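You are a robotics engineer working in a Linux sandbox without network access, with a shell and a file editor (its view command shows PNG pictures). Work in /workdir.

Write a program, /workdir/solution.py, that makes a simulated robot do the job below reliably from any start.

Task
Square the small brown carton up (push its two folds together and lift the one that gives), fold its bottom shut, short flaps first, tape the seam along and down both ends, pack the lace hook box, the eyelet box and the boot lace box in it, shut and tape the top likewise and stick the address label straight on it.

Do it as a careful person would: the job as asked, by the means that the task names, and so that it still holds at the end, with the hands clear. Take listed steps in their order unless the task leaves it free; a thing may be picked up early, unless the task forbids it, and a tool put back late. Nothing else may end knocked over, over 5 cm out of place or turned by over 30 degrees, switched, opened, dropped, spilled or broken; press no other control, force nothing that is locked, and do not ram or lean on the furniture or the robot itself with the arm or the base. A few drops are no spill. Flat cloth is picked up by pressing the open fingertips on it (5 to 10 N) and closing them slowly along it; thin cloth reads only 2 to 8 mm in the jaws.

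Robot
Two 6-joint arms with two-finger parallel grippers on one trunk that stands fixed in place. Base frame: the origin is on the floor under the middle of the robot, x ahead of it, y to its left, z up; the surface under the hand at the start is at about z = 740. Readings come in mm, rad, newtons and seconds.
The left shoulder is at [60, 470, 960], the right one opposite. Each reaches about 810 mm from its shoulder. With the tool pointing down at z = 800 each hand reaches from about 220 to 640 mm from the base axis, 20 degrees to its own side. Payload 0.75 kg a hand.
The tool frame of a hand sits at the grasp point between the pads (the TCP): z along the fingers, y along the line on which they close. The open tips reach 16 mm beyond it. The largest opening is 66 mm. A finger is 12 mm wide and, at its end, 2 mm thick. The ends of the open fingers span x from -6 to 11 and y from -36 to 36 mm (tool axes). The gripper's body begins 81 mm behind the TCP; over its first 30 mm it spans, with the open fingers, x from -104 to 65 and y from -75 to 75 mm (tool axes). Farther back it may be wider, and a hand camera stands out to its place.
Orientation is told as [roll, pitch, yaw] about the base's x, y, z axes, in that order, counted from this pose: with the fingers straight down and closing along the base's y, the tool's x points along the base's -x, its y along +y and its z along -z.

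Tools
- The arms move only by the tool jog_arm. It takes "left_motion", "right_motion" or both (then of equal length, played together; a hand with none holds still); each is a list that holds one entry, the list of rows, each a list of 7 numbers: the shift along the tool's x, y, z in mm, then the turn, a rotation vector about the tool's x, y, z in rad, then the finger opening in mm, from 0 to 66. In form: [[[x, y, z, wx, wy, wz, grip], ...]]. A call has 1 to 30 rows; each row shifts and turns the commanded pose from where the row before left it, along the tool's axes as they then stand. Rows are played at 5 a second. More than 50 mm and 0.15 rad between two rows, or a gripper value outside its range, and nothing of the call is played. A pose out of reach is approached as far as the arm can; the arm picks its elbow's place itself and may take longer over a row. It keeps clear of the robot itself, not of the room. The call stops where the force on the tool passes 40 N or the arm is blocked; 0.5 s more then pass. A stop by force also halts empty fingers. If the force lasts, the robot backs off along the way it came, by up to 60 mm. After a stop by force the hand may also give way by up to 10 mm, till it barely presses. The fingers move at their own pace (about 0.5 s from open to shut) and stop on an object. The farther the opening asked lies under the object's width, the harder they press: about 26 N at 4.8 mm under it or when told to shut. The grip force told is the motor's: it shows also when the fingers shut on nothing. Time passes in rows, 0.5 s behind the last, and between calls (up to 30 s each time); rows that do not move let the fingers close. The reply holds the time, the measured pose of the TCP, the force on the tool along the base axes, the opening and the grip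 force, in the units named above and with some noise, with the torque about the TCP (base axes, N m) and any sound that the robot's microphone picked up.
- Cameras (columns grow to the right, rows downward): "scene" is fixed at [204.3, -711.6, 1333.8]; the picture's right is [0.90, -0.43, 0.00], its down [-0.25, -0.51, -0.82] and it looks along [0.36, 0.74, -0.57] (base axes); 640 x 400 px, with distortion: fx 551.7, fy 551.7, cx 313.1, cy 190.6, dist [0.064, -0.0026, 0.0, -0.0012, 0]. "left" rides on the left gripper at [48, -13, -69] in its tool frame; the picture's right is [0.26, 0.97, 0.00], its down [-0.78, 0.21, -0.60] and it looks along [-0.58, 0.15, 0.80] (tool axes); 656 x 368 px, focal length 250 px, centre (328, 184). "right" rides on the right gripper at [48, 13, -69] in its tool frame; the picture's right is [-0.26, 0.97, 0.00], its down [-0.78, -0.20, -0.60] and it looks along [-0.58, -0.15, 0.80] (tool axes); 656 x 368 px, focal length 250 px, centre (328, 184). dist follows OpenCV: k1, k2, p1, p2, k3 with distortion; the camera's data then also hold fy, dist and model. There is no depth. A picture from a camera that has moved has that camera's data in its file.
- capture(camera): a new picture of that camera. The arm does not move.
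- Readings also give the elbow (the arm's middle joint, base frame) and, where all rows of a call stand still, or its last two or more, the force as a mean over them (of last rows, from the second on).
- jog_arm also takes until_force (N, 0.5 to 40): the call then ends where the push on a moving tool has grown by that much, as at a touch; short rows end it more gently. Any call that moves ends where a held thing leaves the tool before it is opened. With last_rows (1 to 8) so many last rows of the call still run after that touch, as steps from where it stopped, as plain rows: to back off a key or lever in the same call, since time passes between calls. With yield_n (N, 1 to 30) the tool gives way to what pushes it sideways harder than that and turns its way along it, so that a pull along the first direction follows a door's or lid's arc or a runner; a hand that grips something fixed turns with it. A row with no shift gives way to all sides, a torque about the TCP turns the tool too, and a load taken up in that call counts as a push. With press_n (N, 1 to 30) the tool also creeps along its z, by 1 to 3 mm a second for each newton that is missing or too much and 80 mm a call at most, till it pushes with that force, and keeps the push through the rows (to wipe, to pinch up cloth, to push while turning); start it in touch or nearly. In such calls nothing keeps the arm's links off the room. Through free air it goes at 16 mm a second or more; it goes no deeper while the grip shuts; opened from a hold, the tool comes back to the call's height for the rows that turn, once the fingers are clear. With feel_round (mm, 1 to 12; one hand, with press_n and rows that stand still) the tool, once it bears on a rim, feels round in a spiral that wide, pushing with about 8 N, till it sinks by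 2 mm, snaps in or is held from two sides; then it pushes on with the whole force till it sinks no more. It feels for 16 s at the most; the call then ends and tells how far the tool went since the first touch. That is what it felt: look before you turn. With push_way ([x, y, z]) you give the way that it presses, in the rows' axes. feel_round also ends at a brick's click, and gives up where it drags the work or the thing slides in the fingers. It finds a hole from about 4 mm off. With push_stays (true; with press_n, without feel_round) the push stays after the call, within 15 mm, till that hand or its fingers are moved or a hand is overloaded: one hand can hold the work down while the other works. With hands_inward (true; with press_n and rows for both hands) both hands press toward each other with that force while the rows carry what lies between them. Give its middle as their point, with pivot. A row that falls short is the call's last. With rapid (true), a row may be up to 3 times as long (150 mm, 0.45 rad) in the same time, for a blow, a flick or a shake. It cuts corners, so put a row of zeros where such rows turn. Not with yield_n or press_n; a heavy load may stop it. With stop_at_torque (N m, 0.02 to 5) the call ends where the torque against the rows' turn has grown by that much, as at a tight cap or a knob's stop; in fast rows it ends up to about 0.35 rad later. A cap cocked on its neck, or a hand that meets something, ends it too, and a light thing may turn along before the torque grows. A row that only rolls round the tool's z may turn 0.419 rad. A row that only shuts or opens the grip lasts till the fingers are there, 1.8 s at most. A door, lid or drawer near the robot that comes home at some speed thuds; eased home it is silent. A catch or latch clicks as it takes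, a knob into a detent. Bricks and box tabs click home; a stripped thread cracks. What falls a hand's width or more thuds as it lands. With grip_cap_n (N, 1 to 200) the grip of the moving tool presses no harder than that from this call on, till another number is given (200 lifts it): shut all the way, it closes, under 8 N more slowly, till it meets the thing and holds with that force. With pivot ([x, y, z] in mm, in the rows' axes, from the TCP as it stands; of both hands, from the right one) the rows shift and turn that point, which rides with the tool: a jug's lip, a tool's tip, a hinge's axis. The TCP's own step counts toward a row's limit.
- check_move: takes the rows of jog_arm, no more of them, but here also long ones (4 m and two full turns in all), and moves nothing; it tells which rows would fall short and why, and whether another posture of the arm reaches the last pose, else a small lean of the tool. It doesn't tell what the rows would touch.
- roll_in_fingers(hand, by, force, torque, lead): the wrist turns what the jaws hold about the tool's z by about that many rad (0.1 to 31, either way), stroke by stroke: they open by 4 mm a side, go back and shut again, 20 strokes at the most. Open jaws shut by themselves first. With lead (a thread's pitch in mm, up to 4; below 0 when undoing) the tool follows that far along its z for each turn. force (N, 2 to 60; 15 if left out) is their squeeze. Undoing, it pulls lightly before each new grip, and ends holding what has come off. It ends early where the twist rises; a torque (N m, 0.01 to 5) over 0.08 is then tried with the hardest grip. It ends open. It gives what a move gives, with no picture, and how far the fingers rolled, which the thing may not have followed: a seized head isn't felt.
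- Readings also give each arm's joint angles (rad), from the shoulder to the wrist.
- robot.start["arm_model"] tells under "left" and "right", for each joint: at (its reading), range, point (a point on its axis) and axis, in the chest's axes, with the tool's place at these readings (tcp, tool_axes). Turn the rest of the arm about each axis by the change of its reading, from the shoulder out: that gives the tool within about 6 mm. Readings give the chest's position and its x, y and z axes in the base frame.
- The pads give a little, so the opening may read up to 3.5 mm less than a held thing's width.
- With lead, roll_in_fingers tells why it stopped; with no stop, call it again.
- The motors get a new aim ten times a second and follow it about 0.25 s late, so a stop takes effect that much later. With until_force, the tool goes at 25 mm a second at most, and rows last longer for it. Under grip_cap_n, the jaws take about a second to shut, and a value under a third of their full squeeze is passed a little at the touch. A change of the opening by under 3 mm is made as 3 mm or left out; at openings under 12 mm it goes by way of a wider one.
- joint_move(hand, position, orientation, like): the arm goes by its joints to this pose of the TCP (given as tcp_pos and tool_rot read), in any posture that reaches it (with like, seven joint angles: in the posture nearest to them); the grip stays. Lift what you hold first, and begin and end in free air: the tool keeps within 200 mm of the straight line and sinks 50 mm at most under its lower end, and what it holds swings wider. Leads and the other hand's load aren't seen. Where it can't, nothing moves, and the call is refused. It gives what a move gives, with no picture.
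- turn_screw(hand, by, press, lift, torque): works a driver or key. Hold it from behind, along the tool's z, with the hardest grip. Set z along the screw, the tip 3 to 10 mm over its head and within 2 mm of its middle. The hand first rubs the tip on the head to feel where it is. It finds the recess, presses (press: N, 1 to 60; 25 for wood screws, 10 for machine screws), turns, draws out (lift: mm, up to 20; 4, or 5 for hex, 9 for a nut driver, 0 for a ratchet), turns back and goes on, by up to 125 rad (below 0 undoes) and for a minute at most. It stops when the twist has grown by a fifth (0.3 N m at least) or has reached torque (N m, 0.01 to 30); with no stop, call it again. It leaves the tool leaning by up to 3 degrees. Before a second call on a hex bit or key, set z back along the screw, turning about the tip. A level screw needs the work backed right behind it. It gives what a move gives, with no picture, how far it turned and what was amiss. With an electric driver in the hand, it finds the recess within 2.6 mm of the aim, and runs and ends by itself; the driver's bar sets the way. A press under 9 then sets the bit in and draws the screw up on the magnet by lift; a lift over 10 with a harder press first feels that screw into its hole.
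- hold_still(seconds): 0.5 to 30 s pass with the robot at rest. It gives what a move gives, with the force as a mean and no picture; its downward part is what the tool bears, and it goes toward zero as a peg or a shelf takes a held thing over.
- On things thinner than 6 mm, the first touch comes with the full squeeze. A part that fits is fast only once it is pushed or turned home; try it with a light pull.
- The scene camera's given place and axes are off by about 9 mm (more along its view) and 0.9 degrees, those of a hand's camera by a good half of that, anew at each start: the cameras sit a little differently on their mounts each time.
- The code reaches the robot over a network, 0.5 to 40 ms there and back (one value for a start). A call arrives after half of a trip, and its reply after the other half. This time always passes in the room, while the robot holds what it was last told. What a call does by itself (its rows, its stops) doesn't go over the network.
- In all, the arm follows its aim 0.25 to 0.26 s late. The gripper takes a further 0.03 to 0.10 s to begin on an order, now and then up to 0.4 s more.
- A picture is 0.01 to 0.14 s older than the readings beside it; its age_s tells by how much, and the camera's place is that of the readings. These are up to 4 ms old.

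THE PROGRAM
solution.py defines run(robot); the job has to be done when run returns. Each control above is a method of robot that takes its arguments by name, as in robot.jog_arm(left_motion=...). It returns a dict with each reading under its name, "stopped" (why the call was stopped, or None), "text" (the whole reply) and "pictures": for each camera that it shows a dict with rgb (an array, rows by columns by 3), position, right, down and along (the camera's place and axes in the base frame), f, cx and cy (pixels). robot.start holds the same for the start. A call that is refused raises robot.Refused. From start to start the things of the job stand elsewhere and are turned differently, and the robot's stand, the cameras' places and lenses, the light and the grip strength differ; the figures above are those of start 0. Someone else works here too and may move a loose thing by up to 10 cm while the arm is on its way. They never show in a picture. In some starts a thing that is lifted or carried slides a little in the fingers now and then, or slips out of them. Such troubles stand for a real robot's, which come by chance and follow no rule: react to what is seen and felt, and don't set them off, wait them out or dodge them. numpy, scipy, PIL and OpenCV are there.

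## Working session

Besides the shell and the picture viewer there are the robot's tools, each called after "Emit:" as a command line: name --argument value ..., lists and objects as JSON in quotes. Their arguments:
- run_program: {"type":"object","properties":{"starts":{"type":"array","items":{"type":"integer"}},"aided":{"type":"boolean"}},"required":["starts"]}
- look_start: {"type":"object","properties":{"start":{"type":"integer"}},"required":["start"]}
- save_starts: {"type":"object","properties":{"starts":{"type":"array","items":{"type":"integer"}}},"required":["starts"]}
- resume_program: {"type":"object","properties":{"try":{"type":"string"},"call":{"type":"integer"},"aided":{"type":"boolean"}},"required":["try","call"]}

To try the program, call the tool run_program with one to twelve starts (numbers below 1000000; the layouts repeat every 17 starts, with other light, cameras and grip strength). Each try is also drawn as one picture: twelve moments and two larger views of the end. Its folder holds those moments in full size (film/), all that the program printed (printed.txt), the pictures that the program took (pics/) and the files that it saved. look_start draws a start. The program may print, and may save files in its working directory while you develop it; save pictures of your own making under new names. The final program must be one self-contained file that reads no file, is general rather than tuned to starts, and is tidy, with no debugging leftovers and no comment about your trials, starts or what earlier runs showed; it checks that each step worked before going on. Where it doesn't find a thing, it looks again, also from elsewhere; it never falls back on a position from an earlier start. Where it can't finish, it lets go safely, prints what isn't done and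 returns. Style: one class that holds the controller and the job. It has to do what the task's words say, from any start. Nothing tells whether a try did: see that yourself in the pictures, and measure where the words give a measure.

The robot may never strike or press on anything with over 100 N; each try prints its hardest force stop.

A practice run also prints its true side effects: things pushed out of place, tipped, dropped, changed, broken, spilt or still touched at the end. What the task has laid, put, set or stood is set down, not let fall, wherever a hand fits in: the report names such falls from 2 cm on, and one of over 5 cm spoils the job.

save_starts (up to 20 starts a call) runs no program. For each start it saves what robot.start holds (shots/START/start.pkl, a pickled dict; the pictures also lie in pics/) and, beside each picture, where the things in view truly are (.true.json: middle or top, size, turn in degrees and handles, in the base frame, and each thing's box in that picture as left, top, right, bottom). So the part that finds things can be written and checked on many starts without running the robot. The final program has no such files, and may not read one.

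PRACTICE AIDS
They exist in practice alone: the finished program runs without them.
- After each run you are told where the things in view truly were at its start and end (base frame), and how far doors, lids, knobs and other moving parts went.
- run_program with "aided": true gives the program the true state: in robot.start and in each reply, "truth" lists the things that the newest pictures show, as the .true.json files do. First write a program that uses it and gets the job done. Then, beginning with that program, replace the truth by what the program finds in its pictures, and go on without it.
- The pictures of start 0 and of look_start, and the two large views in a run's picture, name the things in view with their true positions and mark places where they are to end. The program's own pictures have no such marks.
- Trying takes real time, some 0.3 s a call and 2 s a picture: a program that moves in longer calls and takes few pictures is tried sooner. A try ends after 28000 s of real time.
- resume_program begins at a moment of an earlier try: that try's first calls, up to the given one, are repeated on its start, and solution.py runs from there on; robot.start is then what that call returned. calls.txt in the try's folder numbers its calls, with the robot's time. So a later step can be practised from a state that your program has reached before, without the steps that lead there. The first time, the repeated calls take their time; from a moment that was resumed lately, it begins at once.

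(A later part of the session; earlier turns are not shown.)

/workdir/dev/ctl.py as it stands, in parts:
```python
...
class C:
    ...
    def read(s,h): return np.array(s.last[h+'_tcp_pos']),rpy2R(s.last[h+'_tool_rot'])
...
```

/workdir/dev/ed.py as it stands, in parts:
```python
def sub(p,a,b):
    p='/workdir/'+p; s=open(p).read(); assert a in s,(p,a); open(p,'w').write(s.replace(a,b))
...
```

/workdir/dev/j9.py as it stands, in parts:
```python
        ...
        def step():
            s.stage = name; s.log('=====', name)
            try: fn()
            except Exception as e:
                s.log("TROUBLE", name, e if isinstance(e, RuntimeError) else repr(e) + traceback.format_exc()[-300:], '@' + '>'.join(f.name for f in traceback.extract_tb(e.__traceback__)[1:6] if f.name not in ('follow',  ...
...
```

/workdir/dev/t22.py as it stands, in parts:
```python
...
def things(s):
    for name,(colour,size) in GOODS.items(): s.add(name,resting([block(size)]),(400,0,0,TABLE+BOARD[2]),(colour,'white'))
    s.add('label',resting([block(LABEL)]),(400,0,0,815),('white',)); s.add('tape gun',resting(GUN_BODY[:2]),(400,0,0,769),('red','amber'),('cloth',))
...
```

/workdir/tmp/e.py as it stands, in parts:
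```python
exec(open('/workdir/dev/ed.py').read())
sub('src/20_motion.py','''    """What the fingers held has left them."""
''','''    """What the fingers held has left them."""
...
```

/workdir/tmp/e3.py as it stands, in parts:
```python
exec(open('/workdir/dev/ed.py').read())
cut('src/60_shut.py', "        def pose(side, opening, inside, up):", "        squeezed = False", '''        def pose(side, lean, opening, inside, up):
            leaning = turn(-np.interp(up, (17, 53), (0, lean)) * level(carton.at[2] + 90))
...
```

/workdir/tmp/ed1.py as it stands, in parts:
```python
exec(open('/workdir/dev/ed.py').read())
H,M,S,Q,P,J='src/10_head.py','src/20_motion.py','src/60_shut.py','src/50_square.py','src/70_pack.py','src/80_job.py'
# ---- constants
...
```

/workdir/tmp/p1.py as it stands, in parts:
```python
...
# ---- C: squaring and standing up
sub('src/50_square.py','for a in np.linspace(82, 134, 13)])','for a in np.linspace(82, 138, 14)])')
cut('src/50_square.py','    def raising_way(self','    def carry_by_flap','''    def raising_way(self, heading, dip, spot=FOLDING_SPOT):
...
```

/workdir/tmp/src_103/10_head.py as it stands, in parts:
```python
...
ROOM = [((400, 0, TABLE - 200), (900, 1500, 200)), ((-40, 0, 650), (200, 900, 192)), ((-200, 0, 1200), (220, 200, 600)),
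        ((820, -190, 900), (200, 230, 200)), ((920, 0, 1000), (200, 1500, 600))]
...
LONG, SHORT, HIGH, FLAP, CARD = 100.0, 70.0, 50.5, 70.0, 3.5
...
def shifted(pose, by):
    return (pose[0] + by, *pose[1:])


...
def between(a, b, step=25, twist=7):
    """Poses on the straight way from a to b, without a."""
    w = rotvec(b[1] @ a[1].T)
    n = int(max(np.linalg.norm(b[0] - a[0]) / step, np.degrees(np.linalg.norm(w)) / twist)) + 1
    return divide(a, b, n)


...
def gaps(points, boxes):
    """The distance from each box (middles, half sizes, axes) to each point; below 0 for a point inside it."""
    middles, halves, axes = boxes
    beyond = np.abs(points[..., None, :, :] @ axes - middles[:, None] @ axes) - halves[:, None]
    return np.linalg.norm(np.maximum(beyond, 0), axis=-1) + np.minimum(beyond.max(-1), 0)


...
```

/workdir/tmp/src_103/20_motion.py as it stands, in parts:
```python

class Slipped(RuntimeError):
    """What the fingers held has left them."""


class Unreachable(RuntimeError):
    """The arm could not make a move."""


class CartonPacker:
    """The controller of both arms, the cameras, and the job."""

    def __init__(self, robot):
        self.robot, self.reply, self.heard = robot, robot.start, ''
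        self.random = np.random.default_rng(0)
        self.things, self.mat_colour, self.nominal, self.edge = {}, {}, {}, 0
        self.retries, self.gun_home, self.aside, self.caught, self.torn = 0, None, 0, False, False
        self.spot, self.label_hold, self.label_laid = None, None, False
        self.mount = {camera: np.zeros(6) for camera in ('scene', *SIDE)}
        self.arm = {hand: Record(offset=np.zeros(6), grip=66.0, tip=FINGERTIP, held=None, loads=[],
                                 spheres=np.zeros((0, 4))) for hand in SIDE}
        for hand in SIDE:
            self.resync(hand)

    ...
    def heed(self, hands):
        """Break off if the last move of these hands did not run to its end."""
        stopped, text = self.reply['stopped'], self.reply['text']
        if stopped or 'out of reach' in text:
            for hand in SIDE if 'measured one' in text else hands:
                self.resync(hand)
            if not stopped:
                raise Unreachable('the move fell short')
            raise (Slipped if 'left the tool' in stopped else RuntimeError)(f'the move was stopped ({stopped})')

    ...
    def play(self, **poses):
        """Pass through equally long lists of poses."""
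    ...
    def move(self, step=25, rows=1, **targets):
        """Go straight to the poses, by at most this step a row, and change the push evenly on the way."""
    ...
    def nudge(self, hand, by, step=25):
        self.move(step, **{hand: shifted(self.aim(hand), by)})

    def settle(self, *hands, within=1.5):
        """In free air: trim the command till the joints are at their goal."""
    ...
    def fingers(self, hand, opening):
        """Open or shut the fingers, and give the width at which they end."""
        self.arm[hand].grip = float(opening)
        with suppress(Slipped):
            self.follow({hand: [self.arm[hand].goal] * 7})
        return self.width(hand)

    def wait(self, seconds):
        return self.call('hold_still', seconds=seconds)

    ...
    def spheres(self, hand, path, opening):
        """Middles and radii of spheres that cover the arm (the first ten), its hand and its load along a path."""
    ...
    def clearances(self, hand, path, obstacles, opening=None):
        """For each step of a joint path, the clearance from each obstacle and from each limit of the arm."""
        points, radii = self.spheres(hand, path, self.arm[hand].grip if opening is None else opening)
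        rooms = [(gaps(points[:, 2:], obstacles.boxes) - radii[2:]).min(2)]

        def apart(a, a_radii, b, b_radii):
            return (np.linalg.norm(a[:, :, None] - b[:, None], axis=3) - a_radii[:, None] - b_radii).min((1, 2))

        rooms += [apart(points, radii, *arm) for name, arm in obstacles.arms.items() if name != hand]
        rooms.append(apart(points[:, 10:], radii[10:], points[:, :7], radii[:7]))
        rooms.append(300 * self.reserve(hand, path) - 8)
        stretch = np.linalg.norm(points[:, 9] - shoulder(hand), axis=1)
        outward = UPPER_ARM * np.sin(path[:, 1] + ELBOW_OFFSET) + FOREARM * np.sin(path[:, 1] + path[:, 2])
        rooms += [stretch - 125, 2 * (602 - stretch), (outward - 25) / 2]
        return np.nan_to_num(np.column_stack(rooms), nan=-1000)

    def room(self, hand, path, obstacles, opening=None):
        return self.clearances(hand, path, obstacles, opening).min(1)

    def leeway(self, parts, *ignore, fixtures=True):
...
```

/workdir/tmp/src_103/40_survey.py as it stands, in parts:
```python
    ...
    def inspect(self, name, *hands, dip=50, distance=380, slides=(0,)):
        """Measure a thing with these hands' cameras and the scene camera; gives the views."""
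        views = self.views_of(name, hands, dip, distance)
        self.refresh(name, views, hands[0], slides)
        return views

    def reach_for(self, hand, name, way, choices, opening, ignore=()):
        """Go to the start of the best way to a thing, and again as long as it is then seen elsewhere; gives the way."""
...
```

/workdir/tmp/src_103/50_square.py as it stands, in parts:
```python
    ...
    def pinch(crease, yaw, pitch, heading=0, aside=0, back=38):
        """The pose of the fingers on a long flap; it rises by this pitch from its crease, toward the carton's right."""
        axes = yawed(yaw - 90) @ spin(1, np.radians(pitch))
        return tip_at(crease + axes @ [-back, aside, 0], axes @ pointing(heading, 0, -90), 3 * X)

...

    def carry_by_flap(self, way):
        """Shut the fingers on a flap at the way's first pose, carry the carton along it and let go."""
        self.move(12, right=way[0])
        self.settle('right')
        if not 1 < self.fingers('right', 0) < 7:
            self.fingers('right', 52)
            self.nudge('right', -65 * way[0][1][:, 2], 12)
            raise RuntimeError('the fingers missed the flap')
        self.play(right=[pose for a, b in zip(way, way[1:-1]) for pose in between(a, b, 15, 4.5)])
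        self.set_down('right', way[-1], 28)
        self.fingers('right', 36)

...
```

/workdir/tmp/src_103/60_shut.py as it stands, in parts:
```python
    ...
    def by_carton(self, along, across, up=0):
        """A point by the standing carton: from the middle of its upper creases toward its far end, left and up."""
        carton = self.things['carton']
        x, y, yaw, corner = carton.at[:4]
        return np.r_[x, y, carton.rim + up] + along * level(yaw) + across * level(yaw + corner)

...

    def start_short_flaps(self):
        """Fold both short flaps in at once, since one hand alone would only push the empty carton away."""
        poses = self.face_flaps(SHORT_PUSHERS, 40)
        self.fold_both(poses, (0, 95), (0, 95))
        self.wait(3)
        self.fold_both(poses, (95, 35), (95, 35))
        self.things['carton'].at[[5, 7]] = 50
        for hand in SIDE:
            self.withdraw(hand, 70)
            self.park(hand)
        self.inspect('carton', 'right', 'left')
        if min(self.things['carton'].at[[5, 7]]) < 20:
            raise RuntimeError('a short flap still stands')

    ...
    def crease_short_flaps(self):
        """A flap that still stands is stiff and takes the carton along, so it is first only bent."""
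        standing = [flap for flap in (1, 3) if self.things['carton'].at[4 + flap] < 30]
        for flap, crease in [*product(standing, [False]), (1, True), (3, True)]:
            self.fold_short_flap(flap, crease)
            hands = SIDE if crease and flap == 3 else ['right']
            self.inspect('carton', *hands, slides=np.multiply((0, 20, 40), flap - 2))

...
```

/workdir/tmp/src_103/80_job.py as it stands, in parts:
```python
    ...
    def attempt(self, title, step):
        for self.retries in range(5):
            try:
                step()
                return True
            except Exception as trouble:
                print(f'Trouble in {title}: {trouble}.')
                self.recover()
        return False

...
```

```bash
cd /workdir; sed -n 1,110p src/10_head.py; cat src/40_survey.py; sed -n 60,125p runs/103_start244/calls.txt | tr '\n' ';'; ls runs/103_start244
```

```text
"""Square up, shut, tape, fill and label the small brown carton.

Lengths are in mm and forces in N. Joint angles are in rad, all other angles in degrees. A pose is a tuple
(position, axes) or (position, axes, force that the tool is to exert), in the base frame.
"""
from contextlib import contextmanager, suppress
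from functools import partial
from itertools import product
from types import SimpleNamespace as Record

import cv2
import numpy as np
from scipy.ndimage import map_coordinates
from scipy.optimize import least_squares
from scipy.spatial.transform import Rotation

X, Y, Z = np.eye(3)
UPRIGHT = np.c_[X, Z, -Y]
TABLE = 740.0

# The arms: shoulder, upper arm, forearm and hand, with six joints each.
SIDE = {'left': -1, 'right': 1}
UPPER_ARM, ELBOW_OFFSET, FOREARM, HAND = np.hypot(300, 60), np.arctan2(60, 300), 300.0, 200.0
JOINT_LOW = np.array([-3.054, -1.815, 0.035, -3.054, -1.8326, -3.054])
JOINT_HIGH = np.array([1.75, 1.2217, 3.1067, 3.054, 2.199, 3.054])
JOINT_STEP = np.array([0.08, 0.08, 0.08, 0.13, 0.13, 0.14])
STIFFNESS = np.array([280, 240, 350, 55, 120, 14.0])  # N m per rad
FRICTION = np.array([3.3, 9, 8, 4.4, 5, 3.4]) / 1000  # rad by which a moving joint trails
SAG = np.array([0, 2.8, 1.4, 8, 2.5, 0]) / 1000  # rad per N m of the arm's own weight
DOWN = np.diag([-1.0, 1, -1])
FINGERTIP = np.array([3, 0, 17.0])

# Spheres (x, y, z, radius) in tool axes that cover a finger and the rest of the hand.
FINGER_SPHERES = np.array([[3, 2, 12, 6], [2, 4, 0, 9], [1, 6, -15, 13], [0, 6, -32, 19], [0, 6, -52, 25]], float)
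HAND_SPHERES = np.array([[0, y, -85, 21] for y in (-58, -30, 0, 30, 58)] + [
    [54, 12, -82, 16], [54, -12, -82, 16], [32, 0, -98, 19], [-55, 0, -118, 25], [-92, 8, -119, 29],
    [-92, -8, -119, 29], [-10, 0, -120, 35], [-10, 0, -157, 35]], float)

# Places (middle, half size) that the arms keep out of: table, own base and mast, leaflet and wall.
ROOM = [((400, 0, TABLE - 200), (900, 1500, 200)), ((-40, 0, 650), (200, 900, 192)), ((-200, 0, 1200), (220, 200, 600)),
        ((820, -190, 900), (200, 230, 200)), ((920, 0, 1000), (200, 1500, 600))]

# Colours as (log red/green, log blue/green), counted from those of the green mat.
COLOURS = {'mat': [(0, 0)], 'card': [(0.42, -0.175)], 'white': [(0.21, 0.16)], 'red': [(1.15, 0.03)],
           'amber': [(0.54, -0.45), (0.66, -0.75)], 'yellow': [(0.44, -1.15), (0.42, -0.75)], 'green': [(-0.32, -0.36)],
           'blue': [(-0.12, 0.58)], 'cloth': [(0.85, -0.3)]}

# The carton's half length, half width and half height between its creases, its flaps and its card.
LONG, SHORT, HIGH, FLAP, CARD = 100.0, 70.0, 50.5, 70.0, 3.5
GOODS = {'lace hook box': ('blue', (80, 50, 35)), 'eyelet box': ('yellow', (70, 50, 32)),
         'boot lace box': ('green', (115, 44, 30))}
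# Where the carton is best worked on (x, y, yaw), and how far it may be placed off that.
FOLDING_SPOT, BOTTOM_SPOT, TOP_SPOT, TURNED_YAW = (350, -185, 92), (369, -180, 35), (364, -180, 53), 25
SHIFTS = sorted((np.hypot(x, y) / 12 + abs(yaw) / 4, (x, y, yaw))
                for x, y, yaw in product(range(-120, 121, 10), range(-120, 121, 10), (0, 4, -4, 8, -8)))
RIGHTMOST_SPOT, BOARD_SHIFT = (370, -200, 43), 38
BOARD, LABEL, FEEDER = (140, 250, 9), (114, 76, 0.4), (118, 120, 75)

# Where the goods go in the carton (see by_carton), their lean on the way in, and the grasp's dip and offset.
STOWAGE = {'lace hook box': Record(along=-32, across=17, depth=94.5, lean=10, grasp=(66, 20)),
           'eyelet box': Record(along=29, across=19, depth=94.5, lean=-10, grasp=(66, 18)),
           'boot lace box': Record(along=-6, across=0, depth=60.5, lean=0, grasp=(76, 22))}
PASSING_GRASPS = [(heading, dip, beyond, depth) for dip, beyond, depth in ((70, 0, 2), (55, 0, 2), (45, -15, 4), (36, -22, 6))
                  for heading in (0, 180)]
PASSING_SPOTS = sorted(product(range(260, 440, 20), range(-100, 120, 20), (0, -30, 30, -60, 60)),
                       key=lambda spot: abs(spot[0] - 300) / 8 + abs(spot[1] + 20) + abs(spot[2]) / 2)
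LABEL_GRASPS = list(product((40, 30, 48, 0, 15), (20, 28), (90, -90)))

# How each hand folds a flap: which one, how far aside, and choices for its dip (at first, at last) and its roll.
SHORT_PUSHERS = {'right': (3, 0, [(35, 42), (50, 55)], (180, 0)), 'left': (1, 0, [(35, 42)], (0, 180))}
LONG_PUSHERS = {'right': (0, 10, [(45, 55), (58, 66)], (180, 0)), 'left': (2, 28, [(38, 36)], (0,))}

# Where the left hand holds the shut flaps (see holding): astride the seam, and beside it.
ON_SEAM, BY_SEAM = (-52, -2, 0, -25), (0, 55, 0, 0)

# How a short flap is folded: the opening, and the leading fingertip's place inside and above the flap's crease.
FOLDING = [(12, -34, 53), (21, 4, 56), (36, 26, 49), (51, 42, 35), (66, 52, 17)]
STRADDLING = 66, 53, -31

# Ways to set the hands at the lying carton, in order of liking.
STOPS = [*product((0, 15, -15, 30, -30), (46, 50, 54), (90, -90)), (45, 46, -90), (-45, 46, 90)]
ROLLS = [(90,), (-90,)]
CLAMP_ROLLS = 0, -12, -24, 30, 55
RAISINGS = list(product((0, 20, -20, 35), (12, 20, 27)))

# The tape gun in its own axes: x from handle to nose, z along the axle of the roll.
GUN_ROLL, GUN_ROLLER, GUN_GRIP = np.array([33.5, 7, 0]), np.array([141.5, -50.5, 0]), np.array([-77, -17.5, -3])
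GUN_WEIGHT, GUN_DROOP = 4.9, 7.1
GUN_LEAN = 2.5  # toward the side to which the handle's end, under the gripper's body, keeps it from swinging
GUN_PUSH, GUN_TWIST = 8, 7  # a firm push of the roller on a wall, and how far that twists the gun in the fingers
FAR_STARTS = (78, -45), (75, -45), (72, -45), (69, -36)  # the gun's pitch, and the roller's height from the top
NEAR_PITCHES = 38, 40, 41.5
PRESSINGS = [(0.45, 0), (0.6, 0), (0.75, 0), (0.9, 0), (1.05, 0), (1.2, 0), (1.1, 13), (1.1, -13), (1.1, -30), (1.1, 30),
             (1.5, 0), (1.5, 13), (1.5, -13)]  # how firmly the roller is pressed on, and how far aside of its aim
WALL = LONG + CARD + 12  # from the carton's middle to the roller's axle, with the roller on an end wall


# ---------------------------------------------------------------------------------------------------- geometry

def unit(v):
    return np.asarray(v, float) / np.linalg.norm(v)


def level(azimuth):
    """The level direction at this angle from x."""
    return np.array([np.cos(np.radians(azimuth)), np.sin(np.radians(azimuth)), 0])


def bearing(v):
    return np.degrees(np.arctan2(v[1], v[0]))

    # ---------------------------------------------------------------------------------------------------- survey

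    def calibration_poses(self, hand, count):
        """Joint angles, as different from each other as can be, at which the hand's camera sees the flat carton."""
        carton, obstacles, usable = self.things['carton'].at, self.obstacles(), []
        for _ in range(2500):
            target = np.r_[carton[:2], TABLE] + yawed(carton[2]) @ self.random.uniform([-70, -80, 0], [210, 80, 0])
            pose = self.vantage(hand, target, *self.random.uniform([-180, 35, 200, -180], [180, 90, 430, 180]))
            q = inverse(hand, [pose], self.random.choice([1, -1]))
            if np.isfinite(q).all() and abs(q[0, 4]) > 0.3 and self.room(hand, q, obstacles)[0] > 25:
                usable.append(q[0])
        usable, chosen = np.array(usable), [self.arm[hand].goal]
        for _ in range(count):
            nearest = np.linalg.norm((usable[:, None] - chosen) * [2, 2, 2, 1, 1.5, 1], axis=2).min(1)
            chosen.append(usable[nearest.argmax()])
        for i in range(1, count):
            chosen[i:] = sorted(chosen[i:], key=lambda q: row_count(chosen[i - 1], q))
        return chosen[1:]

    def calibrate(self, views):
        """Find the joints' offsets and the cameras' mounts from views of the flat carton; gives the fit's support."""
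        carton = self.things['carton']

        def shape(values):
            self.mount = dict(zip(self.mount, values[3:21].reshape(3, 6).copy()))
            for hand, offset in zip(SIDE, np.radians(values[21:]).reshape(2, 6)):
                arm = self.arm[hand]
                arm.goal, arm.offset = arm.goal + offset - arm.offset, offset
            return carton.shape(np.r_[values[:3], carton.at[3]])

        spread = [40, 40, 8] + [15, 15, 15, 1.5, 1.5, 1.5] + [12, 12, 12, 1, 1, 1] * 2 + [2, 1, 1, 5, 5, 5] * 2
        values, support = self.align(views, carton.colours, shape, np.r_[carton.at[:3], np.zeros(30)], spread,
                                     (45, 30, 20, 12, 7, 4, 3))
        shape(values)
        carton.at[:3] = values[:3]
        return support

    def overview(self, hand, spread=0):
        """Pictures of a hand's half of the table, taken from a little elsewhere if a spread is given."""
        side, views = SIDE[hand], []
        for x, y in {'left': ((320, 170), (490, 170), (330, 0)), 'right': ((320, -500), (490, -500))}[hand]:
            target = np.r_[[x, y] + self.random.normal(0, spread, 2), TABLE + 30]
            views.append(self.peek(hand, target, side * self.random.normal(12, spread), 70, 370))
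        return views

    def add(self, name, shape, at, marks=(), more=(), spread=(12, 12, 8, 0), yaws=range(-90, 90, 10), bulk=None):
        """Enter a thing: its shape, the parameters of that and their spread, its colours, and what it fills."""
        self.things[name] = Record(shape=shape, at=np.array(at, float), spread=spread, marks=marks, colours=marks + more,
                                   yaws=yaws, bulk=bulk, least=-np.inf)
        return self.things[name]

    def base_under(self, name, at):
        """What one of the goods would stand on at this place, and how high: the table, the board or another of them."""
        bases = [(TABLE, name)]
        for base, size in [('board', BOARD), *((box, GOODS[box][1]) for box in GOODS if box != name and box in self.things)]:
            middle, axes = self.place_of(base)
            if (np.abs((at[:2] - middle[:2]) @ axes[:2, :2]) < np.divide(size[:2], 2)).all():
                bases.append((middle[2] + size[2], base))
        return max(bases)[::-1]

    def recognise(self, name, views, *guesses):
        """Fit a thing to the views from these guesses on, and take the best fit if they bear it out."""
        thing = self.things[name]
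        at, support = max((self.measure(views, thing, guess) for guess in guesses), key=lambda fit: fit[1])
        if name in GOODS and 'board' in self.things and self.base_under(name, at)[1] != at[3]:
            at, support = self.measure(views, thing, np.r_[at[:3], self.base_under(name, at)[1]])
        share = self.share(views, thing.colours, thing.shape(at))
        if share > 0.52 and support > max(0.1, 1.12 - share) if name in GOODS else share > 0.6 and support > 0.45:
            thing.at = at
        return thing.at is at

    def find(self, name, views, hand):
        """Search the table for a thing; if these views do not show it well, look again from elsewhere."""
        for attempt in range(4):
            if self.recognise(name, views, self.scan(views, self.things[name])):
                return
            views = self.overview(hand, 40) + (self.overview(other(hand), 40) if attempt else [])
        raise RuntimeError(f'the {name} was not found')

    def refresh(self, name, views, hand, slides=(0,)):
        """Measure a thing anew, or search for it if it has gone; gives how far it is from where it was thought.

        The slides tell how far it may have been pushed along its length.
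        """
        thing = self.things[name]
        before = thing.at
        guesses = [np.r_[before[:2] + slide * level(before[2])[:2], before[2:]] for slide in slides]
        if not self.recognise(name, views, *guesses):
            self.find(name, views, hand)
        return np.linalg.norm(thing.at[:2] - before[:2]) + 1.5 * abs(wrap(thing.at[2] - before[2], 180))

    def views_of(self, name, hands, dip, distance):
        """Pictures of a thing's last known place, from these hands' cameras and the scene camera."""
        middle, views = np.vstack(self.things[name].shape(self.things[name].at)).mean(0), []
        for hand in hands:
            views.append(self.peek(hand, middle, bearing(middle - shoulder(hand)), dip, distance))
            self.park(hand)
        return views + [self.snap('scene')]

    def inspect(self, name, *hands, dip=50, distance=380, slides=(0,)):
        """Measure a thing with these hands' cameras and the scene camera; gives the views."""
        views = self.views_of(name, hands, dip, distance)
        self.refresh(name, views, hands[0], slides)
        return views

    def reach_for(self, hand, name, way, choices, opening, ignore=()):
        """Go to the start of the best way to a thing, and again as long as it is then seen elsewhere; gives the way."""
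        for _ in range(4):
            choice = self.prepare(hand, ((choice, way(*choice)) for choice in choices), (name, *ignore), opening)
            goal = self.arm[hand].goal
            if self.refresh(name, [self.snap(hand)], hand) < 15 and self.arm[hand].goal is goal:
                return way(*choice)
        raise RuntimeError(f'the {name} does not stay in its place')

    def survey(self):
        """Calibrate on the flat carton, then find everything else."""
        self.add('unknown', resting([block((520, 1400, 85))]), (450, -100, 0, TABLE))
        for camera in self.mount:
            self.snap(camera)
        for hand in SIDE:
            self.park(hand)
        carton = self.add('carton', lying_carton, (400, 0, 0, 2), ('card',), ('amber',), yaws=range(-175, 0, 5))
        for _ in range(3):
            views = [self.snap('scene')]
            self.find('carton', views, 'right')
            for hand in SIDE:
                for q in self.calibration_poses(hand, 11):
                    with suppress(RuntimeError):
                        self.travel(hand, q)
                        views.append(self.snap(hand))
                self.park(hand)
            views.append(self.snap('scene'))
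            before, after = (self.measure([view], carton, carton.at)[0] for view in (views[0], views[-1]))
            if np.abs(before - after).max() < 4 and self.calibrate(views[:-1]) > 0.7:
                break
        else:
            raise RuntimeError('the cameras could not be calibrated')
        left, right = self.overview('left') + views[-1:], self.overview('right') + views[-1:]
        mat, cells = self.plan_view(views + left + right, ('mat',), TABLE)
        self.edge = cells[np.argmax((mat[:, np.abs(cells[0, :, 1] + 200) < 400] > 0.3).mean(1) > 0.35), 0, 0]
        for name, (colour, size) in GOODS.items():
            self.add(name, resting([block(size)]), (400, 0, 0, TABLE + BOARD[2]), (colour, 'white'))
            self.find(name, left, 'left')
        board = self.add('board', resting([block(BOARD)]), (400, 0, 0, TABLE), ('card',))
        board.at = self.measure(left, board, np.r_[self.things['eyelet box'].at[:3], TABLE])[0]
        self.add('label', resting([block(LABEL)]), (400, 0, 0, TABLE + FEEDER[2]), ('white',),
                 bulk=resting([block(LABEL), block(FEEDER, 25) - Z * FEEDER[2]]))
        self.find('label', left, 'left')
        self.add('tape gun', resting(GUN_BODY[:2]), (400, 0, 0, TABLE + 29), ('red', 'amber'), ('cloth',),
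                 yaws=range(-80, 81, 10), bulk=resting(GUN_BODY))
        self.find('tape gun', right, 'right')
        del self.things['unknown']
60 154.3 s jog_arm;61 154.3 s capture;62 160.8 s jog_arm;63 162.8 s jog_arm;64 162.8 s capture;65 171.0 s jog_arm;66 171.0 s capture;67 173.1 s jog_arm;68 173.1 s capture;69 175.2 s jog_arm;70 175.3 s capture;71 177.0 s jog_arm;72 177.0 s capture;73 179.1 s jog_arm;74 179.2 s capture;75 184.2 s jog_arm;76 184.2 s capture;77 187.0 s jog_arm;78 188.4 s jog_arm;79 190.0 s jog_arm;80 191.1 s jog_arm;81 195.2 s jog_arm;82 198.3 s jog_arm;83 198.3 s capture;84 200.6 s jog_arm;85 200.6 s capture;86 206.1 s jog_arm;87 206.1 s capture;88 209.2 s jog_arm;89 209.2 s capture;90 209.2 s capture;91 210.7 s jog_arm;92 211.4 s jog_arm;93 212.1 s jog_arm;94 212.8 s jog_arm;95 213.9 s jog_arm;96 216.7 s jog_arm;97 218.4 s jog_arm;98 221.1 s jog_arm;99 222.8 s jog_arm;100 223.5 s joint_move;101 229.8 s jog_arm;102 232.8 s jog_arm;103 234.5 s jog_arm;104 236.4 s jog_arm;105 238.1 s jog_arm;106 240.0 s jog_arm;107 242.3 s jog_arm;108 242.3 s capture;109 244.7 s jog_arm;110 248.8 s jog_arm;111 248.8 s capture;112 252.9 s jog_arm;113 252.9 s capture;114 259.8 s jog_arm;115 260.5 s jog_arm;116 260.5 s capture;117 263.6 s jog_arm;118 263.6 s capture;119 263.6 s capture;120 265.1 s jog_arm;121 265.8 s jog_arm;122 266.5 s jog_arm;123 267.2 s jog_arm;124 268.4 s jog_arm;125 270.9 s jog_arm;calls.txt
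film
film.png
pics
printed.txt
solution.py
```

```bash
cd /workdir; cp solution.py tmp/final_103.py; cat > solution.py <<'E'
import numpy as np
from scipy.spatial.transform import Rotation
def run(robot):
    s = robot.start
    print(s['text'])
    A = Rotation.from_euler('xyz', s['left_tool_rot']).as_matrix() @ np.diag([-1., 1, -1])
    d = A.T @ np.array([0.3, -0.7, -5.])
    rows = [[*d.tolist(), 0, 0, 0, 0]] * 3
    print(robot.check_move(left_motion=[rows])['text'])
    print(robot.jog_arm(left_motion=[rows])['text'])
E
```

```text
(no output)
```

Emit:
resume_program --try "103_start244" --call 95

```text
start 244: the program ran to its end; ended at 215 s after 2 calls; force stops 0; side effects: none; picture: runs/104_start244/film.png
truly, at the start (base frame, mm): lace hook box middle [379.0, 367.0, 766.0], turned -85.0 degrees; small brown carton inside top [320.0, -212.0, 813.0], turned -65.0 degrees; eyelet box middle [386.0, 280.0, 765.0], turned -85.0 degrees; boot lace box middle [393.0, 196.0, 764.0], turned -85.0 degrees; address label middle [534.0, 168.0, 815.0], turned -88.0 degrees; goods board middle [386.0, 282.0, 744.0], turned -85.0 degrees; label feeder middle [560.0, 169.0, 777.0], turned -88.0 degrees; small brown carton left wall middle [348.0, -166.0, 748.0], turned to 2.0 degrees (shut 90.0, open 0.0); small brown carton left bottom flap middle [273.0, -201.0, 748.0], turned to 0.0 degrees (shut 90.0, open 0.0); small brown carton left top flap middle [423.0, -131.0, 748.0], turned to 0.0 degrees (shut 90.0, open 0.0); small brown carton front bottom flap middle [282.0, -230.0, 742.0], turned to 0.0 degrees (shut 90.0, open 0.0); small brown carton front top flap middle [439.0, -157.0, 742.0], turned to 0.0 degrees (shut 90.0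, open 0.0); small brown carton back wall middle [419.0, -320.0, 751.0], turned to 178.0 degrees (shut 90.0, open 0.0); small brown carton back bottom flap middle [341.0, -357.0, 751.0], turned to 0.0 degrees (shut 90.0, open 0.0); small brown carton back top flap middle [498.0, -284.0, 751.0], turned to 0.0 degrees (shut 90.0, open 0.0); polishing cloth middle [721.0, 238.0, 761.0], its own corners [[674.0, 194.0, 745.0], [721.0, 148.0, 745.0], [779.0, 283.0, 745.0], [659.0, 252.0, 752.0]], 22% lying open
truly, at the end (base frame, mm): lace hook box middle [379.0, 367.0, 766.0], turned -85.0 degrees; small brown carton inside top [310.0, -181.0, 813.0], turned -70.0 degrees; eyelet box middle [386.0, 280.0, 765.0], turned -85.0 degrees; boot lace box middle [393.0, 196.0, 764.0], turned -85.0 degrees; address label middle [534.0, 168.0, 815.0], turned -88.0 degrees; small brown carton right wall middle [410.0, -326.0, 744.0], turned to 2.0 degrees (shut 90.0, open 0.0); small brown carton left wall middle [342.0, -137.0, 748.0], turned to 2.0 degrees (shut 90.0, open 0.0); small brown carton back wall middle [400.0, -297.0, 751.0], turned to 178.0 degrees (shut 90.0, open 0.0); small brown carton right top flap middle [488.0, -298.0, 744.0], turned to -0.0 degrees (shut 90.0, open 0.0); small brown carton left bottom flap middle [264.0, -165.0, 748.0], turned to 0.0 degrees (shut 90.0, open 0.0); small brown carton left top flap middle [420.0, -109.0, 748.0], turned to 0.0 degrees (shut 90.0, open 0.0); small brown carton back top flap middle [481.0, -268.0, 751.0], turned to 0.0 degrees (shut 90.0, open 0.0); small brown carton back bottom flap middle [319.0, -327.0, 751.0], turned to 0.0 degrees (shut 90.0, open 0.0); small brown carton front bottom flap middle [271.0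, -195.0, 742.0], turned to 0.1 degrees (shut 90.0, open 0.0); red tape gun middle [474.0, -525.0, 769.0], turned -26.0 degrees; small brown carton front top flap middle [433.0, -136.0, 742.0], turned to 0.1 degrees (shut 90.0, open 0.0)
truly, parts that move: small brown carton left wall turns from 90 (shut) to 0 (open) degrees: 2 at the start, 2 to 2 on the way, 2 at the end; small brown carton left bottom flap turns from 90 (shut) to 0 (open) degrees: 0 at the start, 0 to 0 on the way, 0 at the end; small brown carton left top flap turns from 90 (shut) to 0 (open) degrees: 0 at the start, 0 to 0 on the way, 0 at the end; small brown carton front bottom flap turns from 90 (shut) to 0 (open) degrees: 0 at the start, 0 to 0.1 on the way, 0.1 at the end; small brown carton front top flap turns from 90 (shut) to 0 (open) degrees: 0 at the start, 0 to 0.1 on the way, 0.1 at the end; small brown carton back wall turns from 90 (shut) to 0 (open) degrees: 178 at the start, 178 to 178 on the way, 178 at the end; small brown carton back bottom flap turns from 90 (shut) to 0 (open) degrees: 0 at the start, 0 to 0 on the way, 0 at the end; small brown carton back top flap turns from 90 (shut) to 0 (open) degrees: 0 at the start, 0 to 0 on the way, 0 at the end
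time: 213.9
left_tcp_pos: [299.4, -53.6, 754.4]
left_tool_rot: [0.616, 0.004, -2.798]
left_force: [-7.0, 9.6, 7.3]
left_wrist_torque: [0.3, 0.21, -0.1]
left_width: 0.0
left_grasp_force: 17.7
left_joint angles: [1.122, 0.773, 0.0, 1.599, 0.354, 0.166, -2.009]
left_elbow: [169.0, 243.1, 1133.0]
left hand out of reach, approached as far as the arm can: row 3 (row 3: the arm would meet the robot's body; short by 4.0 mm and 0.0 rad)
right_tcp_pos: [438.4, -391.0, 780.2]
right_tool_rot: [0.443, 0.009, 0.372]
right_force: [-10.6, -0.2, 2.7]
right_wrist_torque: [-0.21, -0.29, -0.03]
right_width: 40.0
right_grasp_force: 0.1
right_joint angles: [0.0, 0.559, 0.0, 1.847, 0.497, 0.977, -0.703]
right_elbow: [268.9, -470.0, 1183.1]
left joints allow a turn about the tool's z of: [0.0, -5.061]
chest position: [0.1, 0.1, 959.9]
chest axes: [[1.0, 0.0, 0.0], [0.0, 1.0, 0.0], [0.0, 0.0, 1.0]]
left hand would fall short: row 1, 2, 3 (row 1: the arm would meet the robot's body; short by 5.0 mm and 0.0 rad; no clear posture reaches the last pose from here; it does with the tool turned by [0.244, 0.087, 0.0] rad about the base axes)
time: 214.6
left_tcp_pos: [299.5, -53.8, 754.5]
left_tool_rot: [0.616, 0.004, -2.798]
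left_force: [-6.1, 10.0, 6.9]
left_wrist_torque: [0.27, 0.2, -0.12]
left_width: 0.0
left_grasp_force: 17.5
left_joint angles: [1.122, 0.773, 0.0, 1.599, 0.354, 0.166, -2.009]
left_elbow: [169.0, 243.1, 1133.0]
left hand out of reach, approached as far as the arm can: row 1 (row 1: the arm would meet the robot's body; short by 5.0 mm and 0.0 rad)
right_tcp_pos: [438.6, -391.0, 780.2]
right_tool_rot: [0.443, 0.009, 0.372]
right_force: [-8.3, -0.1, 2.8]
right_wrist_torque: [-0.17, -0.23, -0.01]
right_width: 40.0
right_grasp_force: 0.1
right_joint angles: [0.0, 0.559, 0.0, 1.847, 0.497, 0.977, -0.703]
right_elbow: [270.0, -470.0, 1183.0]
left joints allow a turn about the tool's z of: [0.0, -5.061]
chest position: [0.1, 0.1, 959.9]
chest axes: [[1.0, 0.0, 0.0], [0.0, 1.0, 0.0], [0.0, 0.0, 1.0]]
```

```bash
cd /workdir; cp tmp/final_103.py solution.py; cat dev/mall.sh; cat dev/t6.py | head -60
```

```text
#!/bin/bash
cd /workdir; (python3 dev/t6.py 0 2 4 6 8 10 12 14 16 > tmp/m1.txt &  python3 dev/t6.py 1 3 5 7 9 11 13 15 > tmp/m2.txt; wait); cat tmp/m1.txt tmp/m2.txt | sort -n | cut -c1-${W:-330}
exec(open('/workdir/dev/mock.py').read())
for i in map(int,sys.argv[1:]) if sys.argv[1:] else range(17):
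    s=Mock(i); t=time.time(); c=s.things['carton']; a0=c.at.copy()
    try:
        s.push_board(); s.square_up(); s.rooms.append(f'drag{(c.at-a0)[:2].round()}')
        s.stand_up(); s.start_short_flaps(); s.crease_short_flaps(); s.shift_carton(BOTTOM_SPOT); s.rooms.append(f"B{(s.things['carton'].at[:3]-BOTTOM_SPOT).round()}"); s.shut_and_tape(); s.turn_over(); s.rooms.append(f"U{(s.things['carton'].at[:3]).round()}"); s.shift_carton(TOP_SPOT); s.rooms.append(f"T{(s.things['carton'].at[:3]-TOP_SPOT).round()}")
        for n in GOODS: s.pack(n)
        s.crease_short_flaps(); s.shut_and_tape(); s.stick_label(); r='ok'
    except Exception as e:
        r=str(e)+' @'+'>'.join(f.name for f in traceback.extract_tb(e.__traceback__)[1:4]) if isinstance(e,RuntimeError) else traceback.format_exc()[-700:]
    print(i,r,*s.rooms,f"{s.reply['time']:.0f}s cpu{time.time()-t:.0f}",flush=True)
```

```bash
cd /workdir; cat > tmp/e1.py <<'E'
exec(open('/workdir/dev/ed.py').read())
sub('src/20_motion.py', """        self.spot, self.label_hold, self.label_laid = None, None, False
""", """        self.spot, self.label_hold, self.label_laid, self.cramped = None, None, False, False
""")
sub('src/20_motion.py', """            if not stopped:
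                raise Unreachable('the move fell short')
""", """            if not stopped:
                raise Unreachable('the move fell short' + BY_BODY * ("robot's body" in text))
""")
sub('src/20_motion.py', """        rooms += [stretch - 125, 2 * (602 - stretch), (outward - 25) / 2]
""", """        rooms += [stretch - 125, 2 * (602 - stretch), (outward - 25) / 2]
        if self.cramped:  # the robot keeps off its own base by its readings, not by where the hand truly is
            points = self.spheres(hand, path - self.arm[hand].offset, 0)[0][:, 4:]
            base = [np.array([column]) for column in (*ROOM[1], np.eye(3))]
            rooms.append((gaps(points, base) - radii[4:]).min(2) - 4)
""")
sub('src/20_motion.py', """

class Slipped(RuntimeError):""", """

BY_BODY = " at the robot's body"


class Slipped(RuntimeError):""")
sub('src/80_job.py', """        for self.retries in range(5):
            try:
                step()
                return True
            except Exception as trouble:
                print(f'Trouble in {title}: {trouble}.')
""", """        self.cramped = False
        for self.retries in range(5):
            try:
                step()
                return True
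            except Exception as trouble:
                print(f'Trouble in {title}: {trouble}.')
                self.cramped |= isinstance(trouble, Cramped)
""")
sub('src/20_motion.py', """

BY_BODY = " at the robot's body"


class Slipped(RuntimeError):""", """

class Slipped(RuntimeError):""")
sub('src/20_motion.py', """                raise Unreachable('the move fell short' + BY_BODY * ("robot's body" in text))
""", """                raise (Cramped if "robot's body" in text else Unreachable)('the move fell short')
""")
sub('src/20_motion.py', '''    """The arm could not make a move."""
''', '''    """The arm could not make a move."""


class Cramped(Unreachable):
    """The arm would have met the robot's body."""
''')
sub('src/50_square.py', '''    def carry_by_flap(self, way):
        """Shut the fingers on a flap at the way's first pose, carry the carton along it and let go."""
        self.move(12, right=way[0])
        self.settle('right')
        if not 1 < self.fingers('right', 0) < 7:
            self.fingers('right', 52)
            self.nudge('right', -65 * way[0][1][:, 2], 12)
            raise RuntimeError('the fingers missed the flap')
        self.play(right=[pose for a, b in zip(way, way[1:-1]) for pose in between(a, b, 15, 4.5)])
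''', '''    def lead_flap(self, way):
        """Shut the fingers on a flap at the way's first pose, and take it through the others."""
        self.move(12, right=way[0])
        self.settle('right')
        if not 1 < self.fingers('right', 0) < 7:
            self.fingers('right', 52)
            self.nudge('right', -65 * way[0][1][:, 2], 12)
            raise RuntimeError('the fingers missed the flap')
        self.play(right=[pose for a, b in zip(way, way[1:]) for pose in between(a, b, 15, 4.5)])

    def carry_by_flap(self, way):
        """Carry the carton by a flap along a way, and let go of it."""
        self.lead_flap(way[:-1])
''')
sub('src/60_shut.py', '''    def start_short_flaps(self):
        """Fold both short flaps in at once, since one hand alone would only push the empty carton away."""
''', '''    def bend_back(self, flap):
        """Pinch the right (0) or left (2) long flap and bend it outward."""
        carton, side = self.things['carton'], 1 - flap

        def way(outward, heading):
            crease = self.by_carton(0, -side * (SHORT + CARD / 2))
            poses = [self.pinch(crease, carton.at[2], 90 - side * angle, heading)
                     for angle in (*np.linspace(carton.at[4 + flap], -outward, 6), -outward / 2, -8)]
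            return [shifted(poses[0], -85 * poses[0][1][:, 2]), *poses]

        stances = list(product((42 + 4 * self.retries, 36), (0, 15, -15)))
        *bending, halfway, loose = self.reach_for('right', 'carton', way, stances, 60)[1:]
        self.lead_flap(bending)
        self.wait(5)
        for pose in (halfway, loose):
            self.move(8, 4, right=pose)
        self.fingers('right', 40)
        self.nudge('right', -80 * loose[1][:, 2])
        self.inspect('carton', 'right', 'left')

    def free_short_flaps(self):
        """A long flap that leans in keeps the short ones standing; the more often they have resisted, the less is allowed."""
        carton = self.things['carton']
        for flap in (0, 2):
            if carton.at[[5, 7]].min() < 20 and carton.at[4 + flap] > (12, 3, 0, -3, -3)[self.retries]:
                self.bend_back(flap)

    def start_short_flaps(self):
        """Fold both short flaps in at once, since one hand alone would only push the empty carton away."""
        if self.retries:
            self.free_short_flaps()
''')
sub('src/60_shut.py', '''        standing = [flap for flap in (1, 3) if self.things['carton'].at[4 + flap] < 30]
''', '''        self.free_short_flaps()
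        standing = [flap for flap in (1, 3) if self.things['carton'].at[4 + flap] < 30]
''')
E
python3 tmp/e1.py; cat dev/mock.py; grep -n "def gaps" -A12 src/10_head.py; grep -n "def between" -A8 src/10_head.py; grep -n "def spin" -A8 src/10_head.py; grep -n "def upright_carton" -B32 -A10 src/10_head.py
```

```text
# kinematic stand-in for the robot: follows rows exactly, pictures are not real
import pickle,sys,os,numpy as np,glob
os.makedirs('/workdir/tmp/mock',exist_ok=True); os.chdir('/workdir/tmp/mock')
src=''.join(open(f).read() for f in sorted(glob.glob('/workdir/src/[1-8]*.py'))+['/workdir/dev/harness.py']); open('/workdir/tmp/src.py','w').write(src)
exec(compile(src,'/workdir/tmp/src.py','exec'),globals())
sys.path.insert(0,'/workdir/dev'); from lay import L
GUN={0:(494,-461,18),1:(461,-486,11),2:(503,-582,-22),3:(447,-604,14),4:(402,-541,23),5:(472,-548,-10),6:(474,-525,-26),7:(470,-480,0),8:(476,-513,5),9:(497,-546,-19),10:(513,-496,-18),11:(448,-430,0),12:(498,-529,0),13:(453,-481,3),14:(441,-512,3),15:(470,-547,-18),16:(452,-581,-11)}
FEED={5:(486,167,-101),7:(540,200,-90),16:(540,200,-90)}
class Robot:
    class Refused(Exception): pass
    def __init__(r,i): r.start=pickle.load(open(f'/workdir/shots/{i}/start.pkl','rb')); r.t=0
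class Mock(Dev):
    def __init__(s,i):
        super().__init__(Robot(i)); T=L[i]; s.out=open(f'log{i}.txt','w',buffering=1); s.nominal['scene']=(s.robot.start['pictures']['scene']['position'],None); s.rooms=[]
        c=T['small brown carton']; s.add('carton',lying_carton,(*c['centre'][:2],c['yaw'],2),('card',))
        for n,(col,size) in GOODS.items(): s.add(n,resting([block(size)]),(*T[n]['centre'][:2],wrap(T[n]['yaw']+90,180),749),(col,))
        b=T['goods board']['centre'][:2] if 'goods board' in T else T['eyelet box']['centre'][:2]
        s.add('board',resting([block(BOARD)]),(*b,s.things['eyelet box'].at[2],TABLE),('card',))
        f=(*T['label feeder']['centre'][:2],T['label feeder']['yaw']) if 'label feeder' in T else FEED[i]; y=f[2]+90
        s.add('label',resting([block(LABEL)]),(*(np.r_[f[:2],0]-25*level(y))[:2],y,815),('white',),bulk=resting([block(LABEL), block(FEEDER, 25) - Z * FEEDER[2]]))
        s.add('tape gun',resting(GUN_BODY[:2]),(*GUN[i],769),('red',),bulk=resting(GUN_BODY))
        s.edge={12:285,4:185,5:175,10:185,15:240}.get(i,232)
        for h in SIDE: s.park(h)
    def call(s,control,**k):
        s.n+=1; r=dict(s.reply); r['time']+=0.5+0.2*max([len(v[0]) for a,v in k.items() if a.endswith('motion')]+[0])+k.get('seconds',0)
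        for h,a in s.arm.items():
            p,R=forward(h,a.goal); r[h+'_tcp_pos']=p; r[h+'_tool_rot']=Rotation.from_matrix(R@DOWN).as_euler('xyz'); r[h+'_joint angles']=np.insert(a.goal,2,0); r[h+'_width']=a.grip
        s.heard+='rip'+' snap'*any('tipped' in f.f_locals for f,_ in traceback.walk_stack(sys._getframe())); r['right_grasp_force']=5; s.reply=r; return r
    def snap(s,c): return None
    def measure(s,views,thing,guess): return np.array(guess,float),1
    def align(s,v,c,sh,guess,*a): return np.array(guess,float),1
    def share(s,*a): return 1
    def taped(s): return True
    def fingers(s,h,o):
        super().fingers(h,o); f=sys._getframe(1)
        return o or {'carry_by_flap':3,'fetch_gun':21,'pick':GOODS.get(f.f_locals.get('name'),(0,(0,0)))[1][1]}.get(f.f_code.co_name,0)
    def prepare(s,hand,options,ignore=(),opening=None,enough=12):
        f=sys._getframe(1); f=f.f_back if f.f_code.co_name=='reach_for' else f
        seen=[]; b=s.choose(hand,((seen.append(o) or o) for o in options),ignore,opening,enough)
        if b.room<6: s.rooms.append(f"{f.f_code.co_name}:{hand[0]}{b.room:.0f}({why(s,hand,next((p for c,p in seen if c is getattr(b,'choice',0)),seen[0][1]),ignore,opening)})")
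        if b.room==-np.inf: raise RuntimeError('unreachable '+f.f_code.co_name+hand)
        s.travel(hand,b.start,opening); return b.choice
    def lay_down(s,h,at): s.rooms.append(f'P{at.round()}'); super().lay_down(h,at)
    def play(s,**poses):
        try: super().play(**poses)
        except RuntimeError:
            for h,w in poses.items():
                P=inverse(h,w,np.sign(s.arm[h].goal[4])); s.log(h,np.degrees(s.arm[h].goal),'\n',np.degrees(P).round()[::max(1,len(P)//6)],np.degrees(P[-1]),w[-1][0],np.linalg.norm(w[-1][0]-200*w[-1][1][:,2]-shoulder(h)))
            raise
296:def gaps(points, boxes):
297-    """The distance from each box (middles, half sizes, axes) to each point; below 0 for a point inside it."""
298-    middles, halves, axes = boxes
299-    beyond = np.abs(points[..., None, :, :] @ axes - middles[:, None] @ axes) - halves[:, None]
300-    return np.linalg.norm(np.maximum(beyond, 0), axis=-1) + np.minimum(beyond.max(-1), 0)
301-
302-
303-def tube(skew, upper, lower):
304-    """The carton about its middle, long sides along x; flaps are listed from the -y side, anticlockwise."""
305-    corners = [X * LONG * a + level(skew) * SHORT * b for a, b in ((-1, -1), (1, -1), (1, 1), (-1, 1), (-1, -1))]
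306-    parts = []
307-    for i, (a, b) in enumerate(zip(corners, corners[1:])):
308-        along, high = unit(b - a), HIGH - CARD * (i % 2)
175:def between(a, b, step=25, twist=7):
176-    """Poses on the straight way from a to b, without a."""
177-    w = rotvec(b[1] @ a[1].T)
178-    n = int(max(np.linalg.norm(b[0] - a[0]) / step, np.degrees(np.linalg.norm(w)) / twist)) + 1
179-    return divide(a, b, n)
180-
181-
182-def divide(a, b, n):
183-    t = np.arange(1, n + 1)[:, None] / n
122:def spin(axis, rad):
123-    """Rotations about base axis 0, 1 or 2, for one angle or an array of them."""
124-    i, j = (axis + 1) % 3, (axis + 2) % 3
125-    m = np.zeros(np.shape(rad) + (3, 3))
126-    m[..., axis, axis] = 1
127-    m[..., i, i] = m[..., j, j] = np.cos(rad)
128-    m[..., j, i], m[..., i, j] = np.sin(rad), -np.sin(rad)
129-    return m
130-
297-    """The distance from each box (middles, half sizes, axes) to each point; below 0 for a point inside it."""
298-    middles, halves, axes = boxes
299-    beyond = np.abs(points[..., None, :, :] @ axes - middles[:, None] @ axes) - halves[:, None]
300-    return np.linalg.norm(np.maximum(beyond, 0), axis=-1) + np.minimum(beyond.max(-1), 0)
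301-
302-
303-def tube(skew, upper, lower):
304-    """The carton about its middle, long sides along x; flaps are listed from the -y side, anticlockwise."""
305-    corners = [X * LONG * a + level(skew) * SHORT * b for a, b in ((-1, -1), (1, -1), (1, 1), (-1, 1), (-1, -1))]
306-    parts = []
307-    for i, (a, b) in enumerate(zip(corners, corners[1:])):
308-        along, high = unit(b - a), HIGH - CARD * (i % 2)
309-        out = np.cross(along, Z)
310-        parts.append(a - Z * high + CORNERS @ [b - a, out * CARD, Z * 2 * high])
311-        for up, angle in ((Z, min(upper[i], 90)), (-Z, lower[i])):
312-            edges = [b - a - 3 * along, blend(up, -out, angle) * FLAP, blend(out, up, angle) * CARD]
313-            parts.append(a + 1.5 * along + up * high + CORNERS @ edges)
314-    return parts
315-
316-
317-def lying_carton(at):
318-    """at: x, y and yaw of the wall on the table, and the angle to which the carton is open."""
319-    angle = np.clip(at[3], 0, 135)
320-    middle = np.r_[at[:2], TABLE + CARD] + blend(level(at[2]), Z, angle) * SHORT
321-    return placed(tube(angle, [0] * 4, [0] * 4), middle, yawed(at[2]) @ UPRIGHT)
322-
323-
324-def upturned_carton(at):
325-    """at: x, y, yaw, the angle of the corners, and the angles of the four flaps on top; it stands on the others."""
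326-    return placed(tube(at[3], at[4:8], [0] * 4), np.r_[at[:2], TABLE + FLAP + HIGH], yawed(at[2]))
327-
328-
329:def upright_carton(at):
330-    return placed(tube(at[3], at[4:8], [90] * 4), np.r_[at[:2], TABLE + CARD + HIGH - 1], yawed(at[2]))
331-
332-
333-def resting(parts):
334-    """The shape of a rigid thing that stands level; at: x, y, yaw, z."""
335-    return lambda at: placed(parts, np.r_[at[:2], at[3]], yawed(at[2]))
336-
337-
338-def open_ground(pale, coloured):
339-    """The wide pale areas of a picture that no colour frames, and so cannot be the print on a box."""
```

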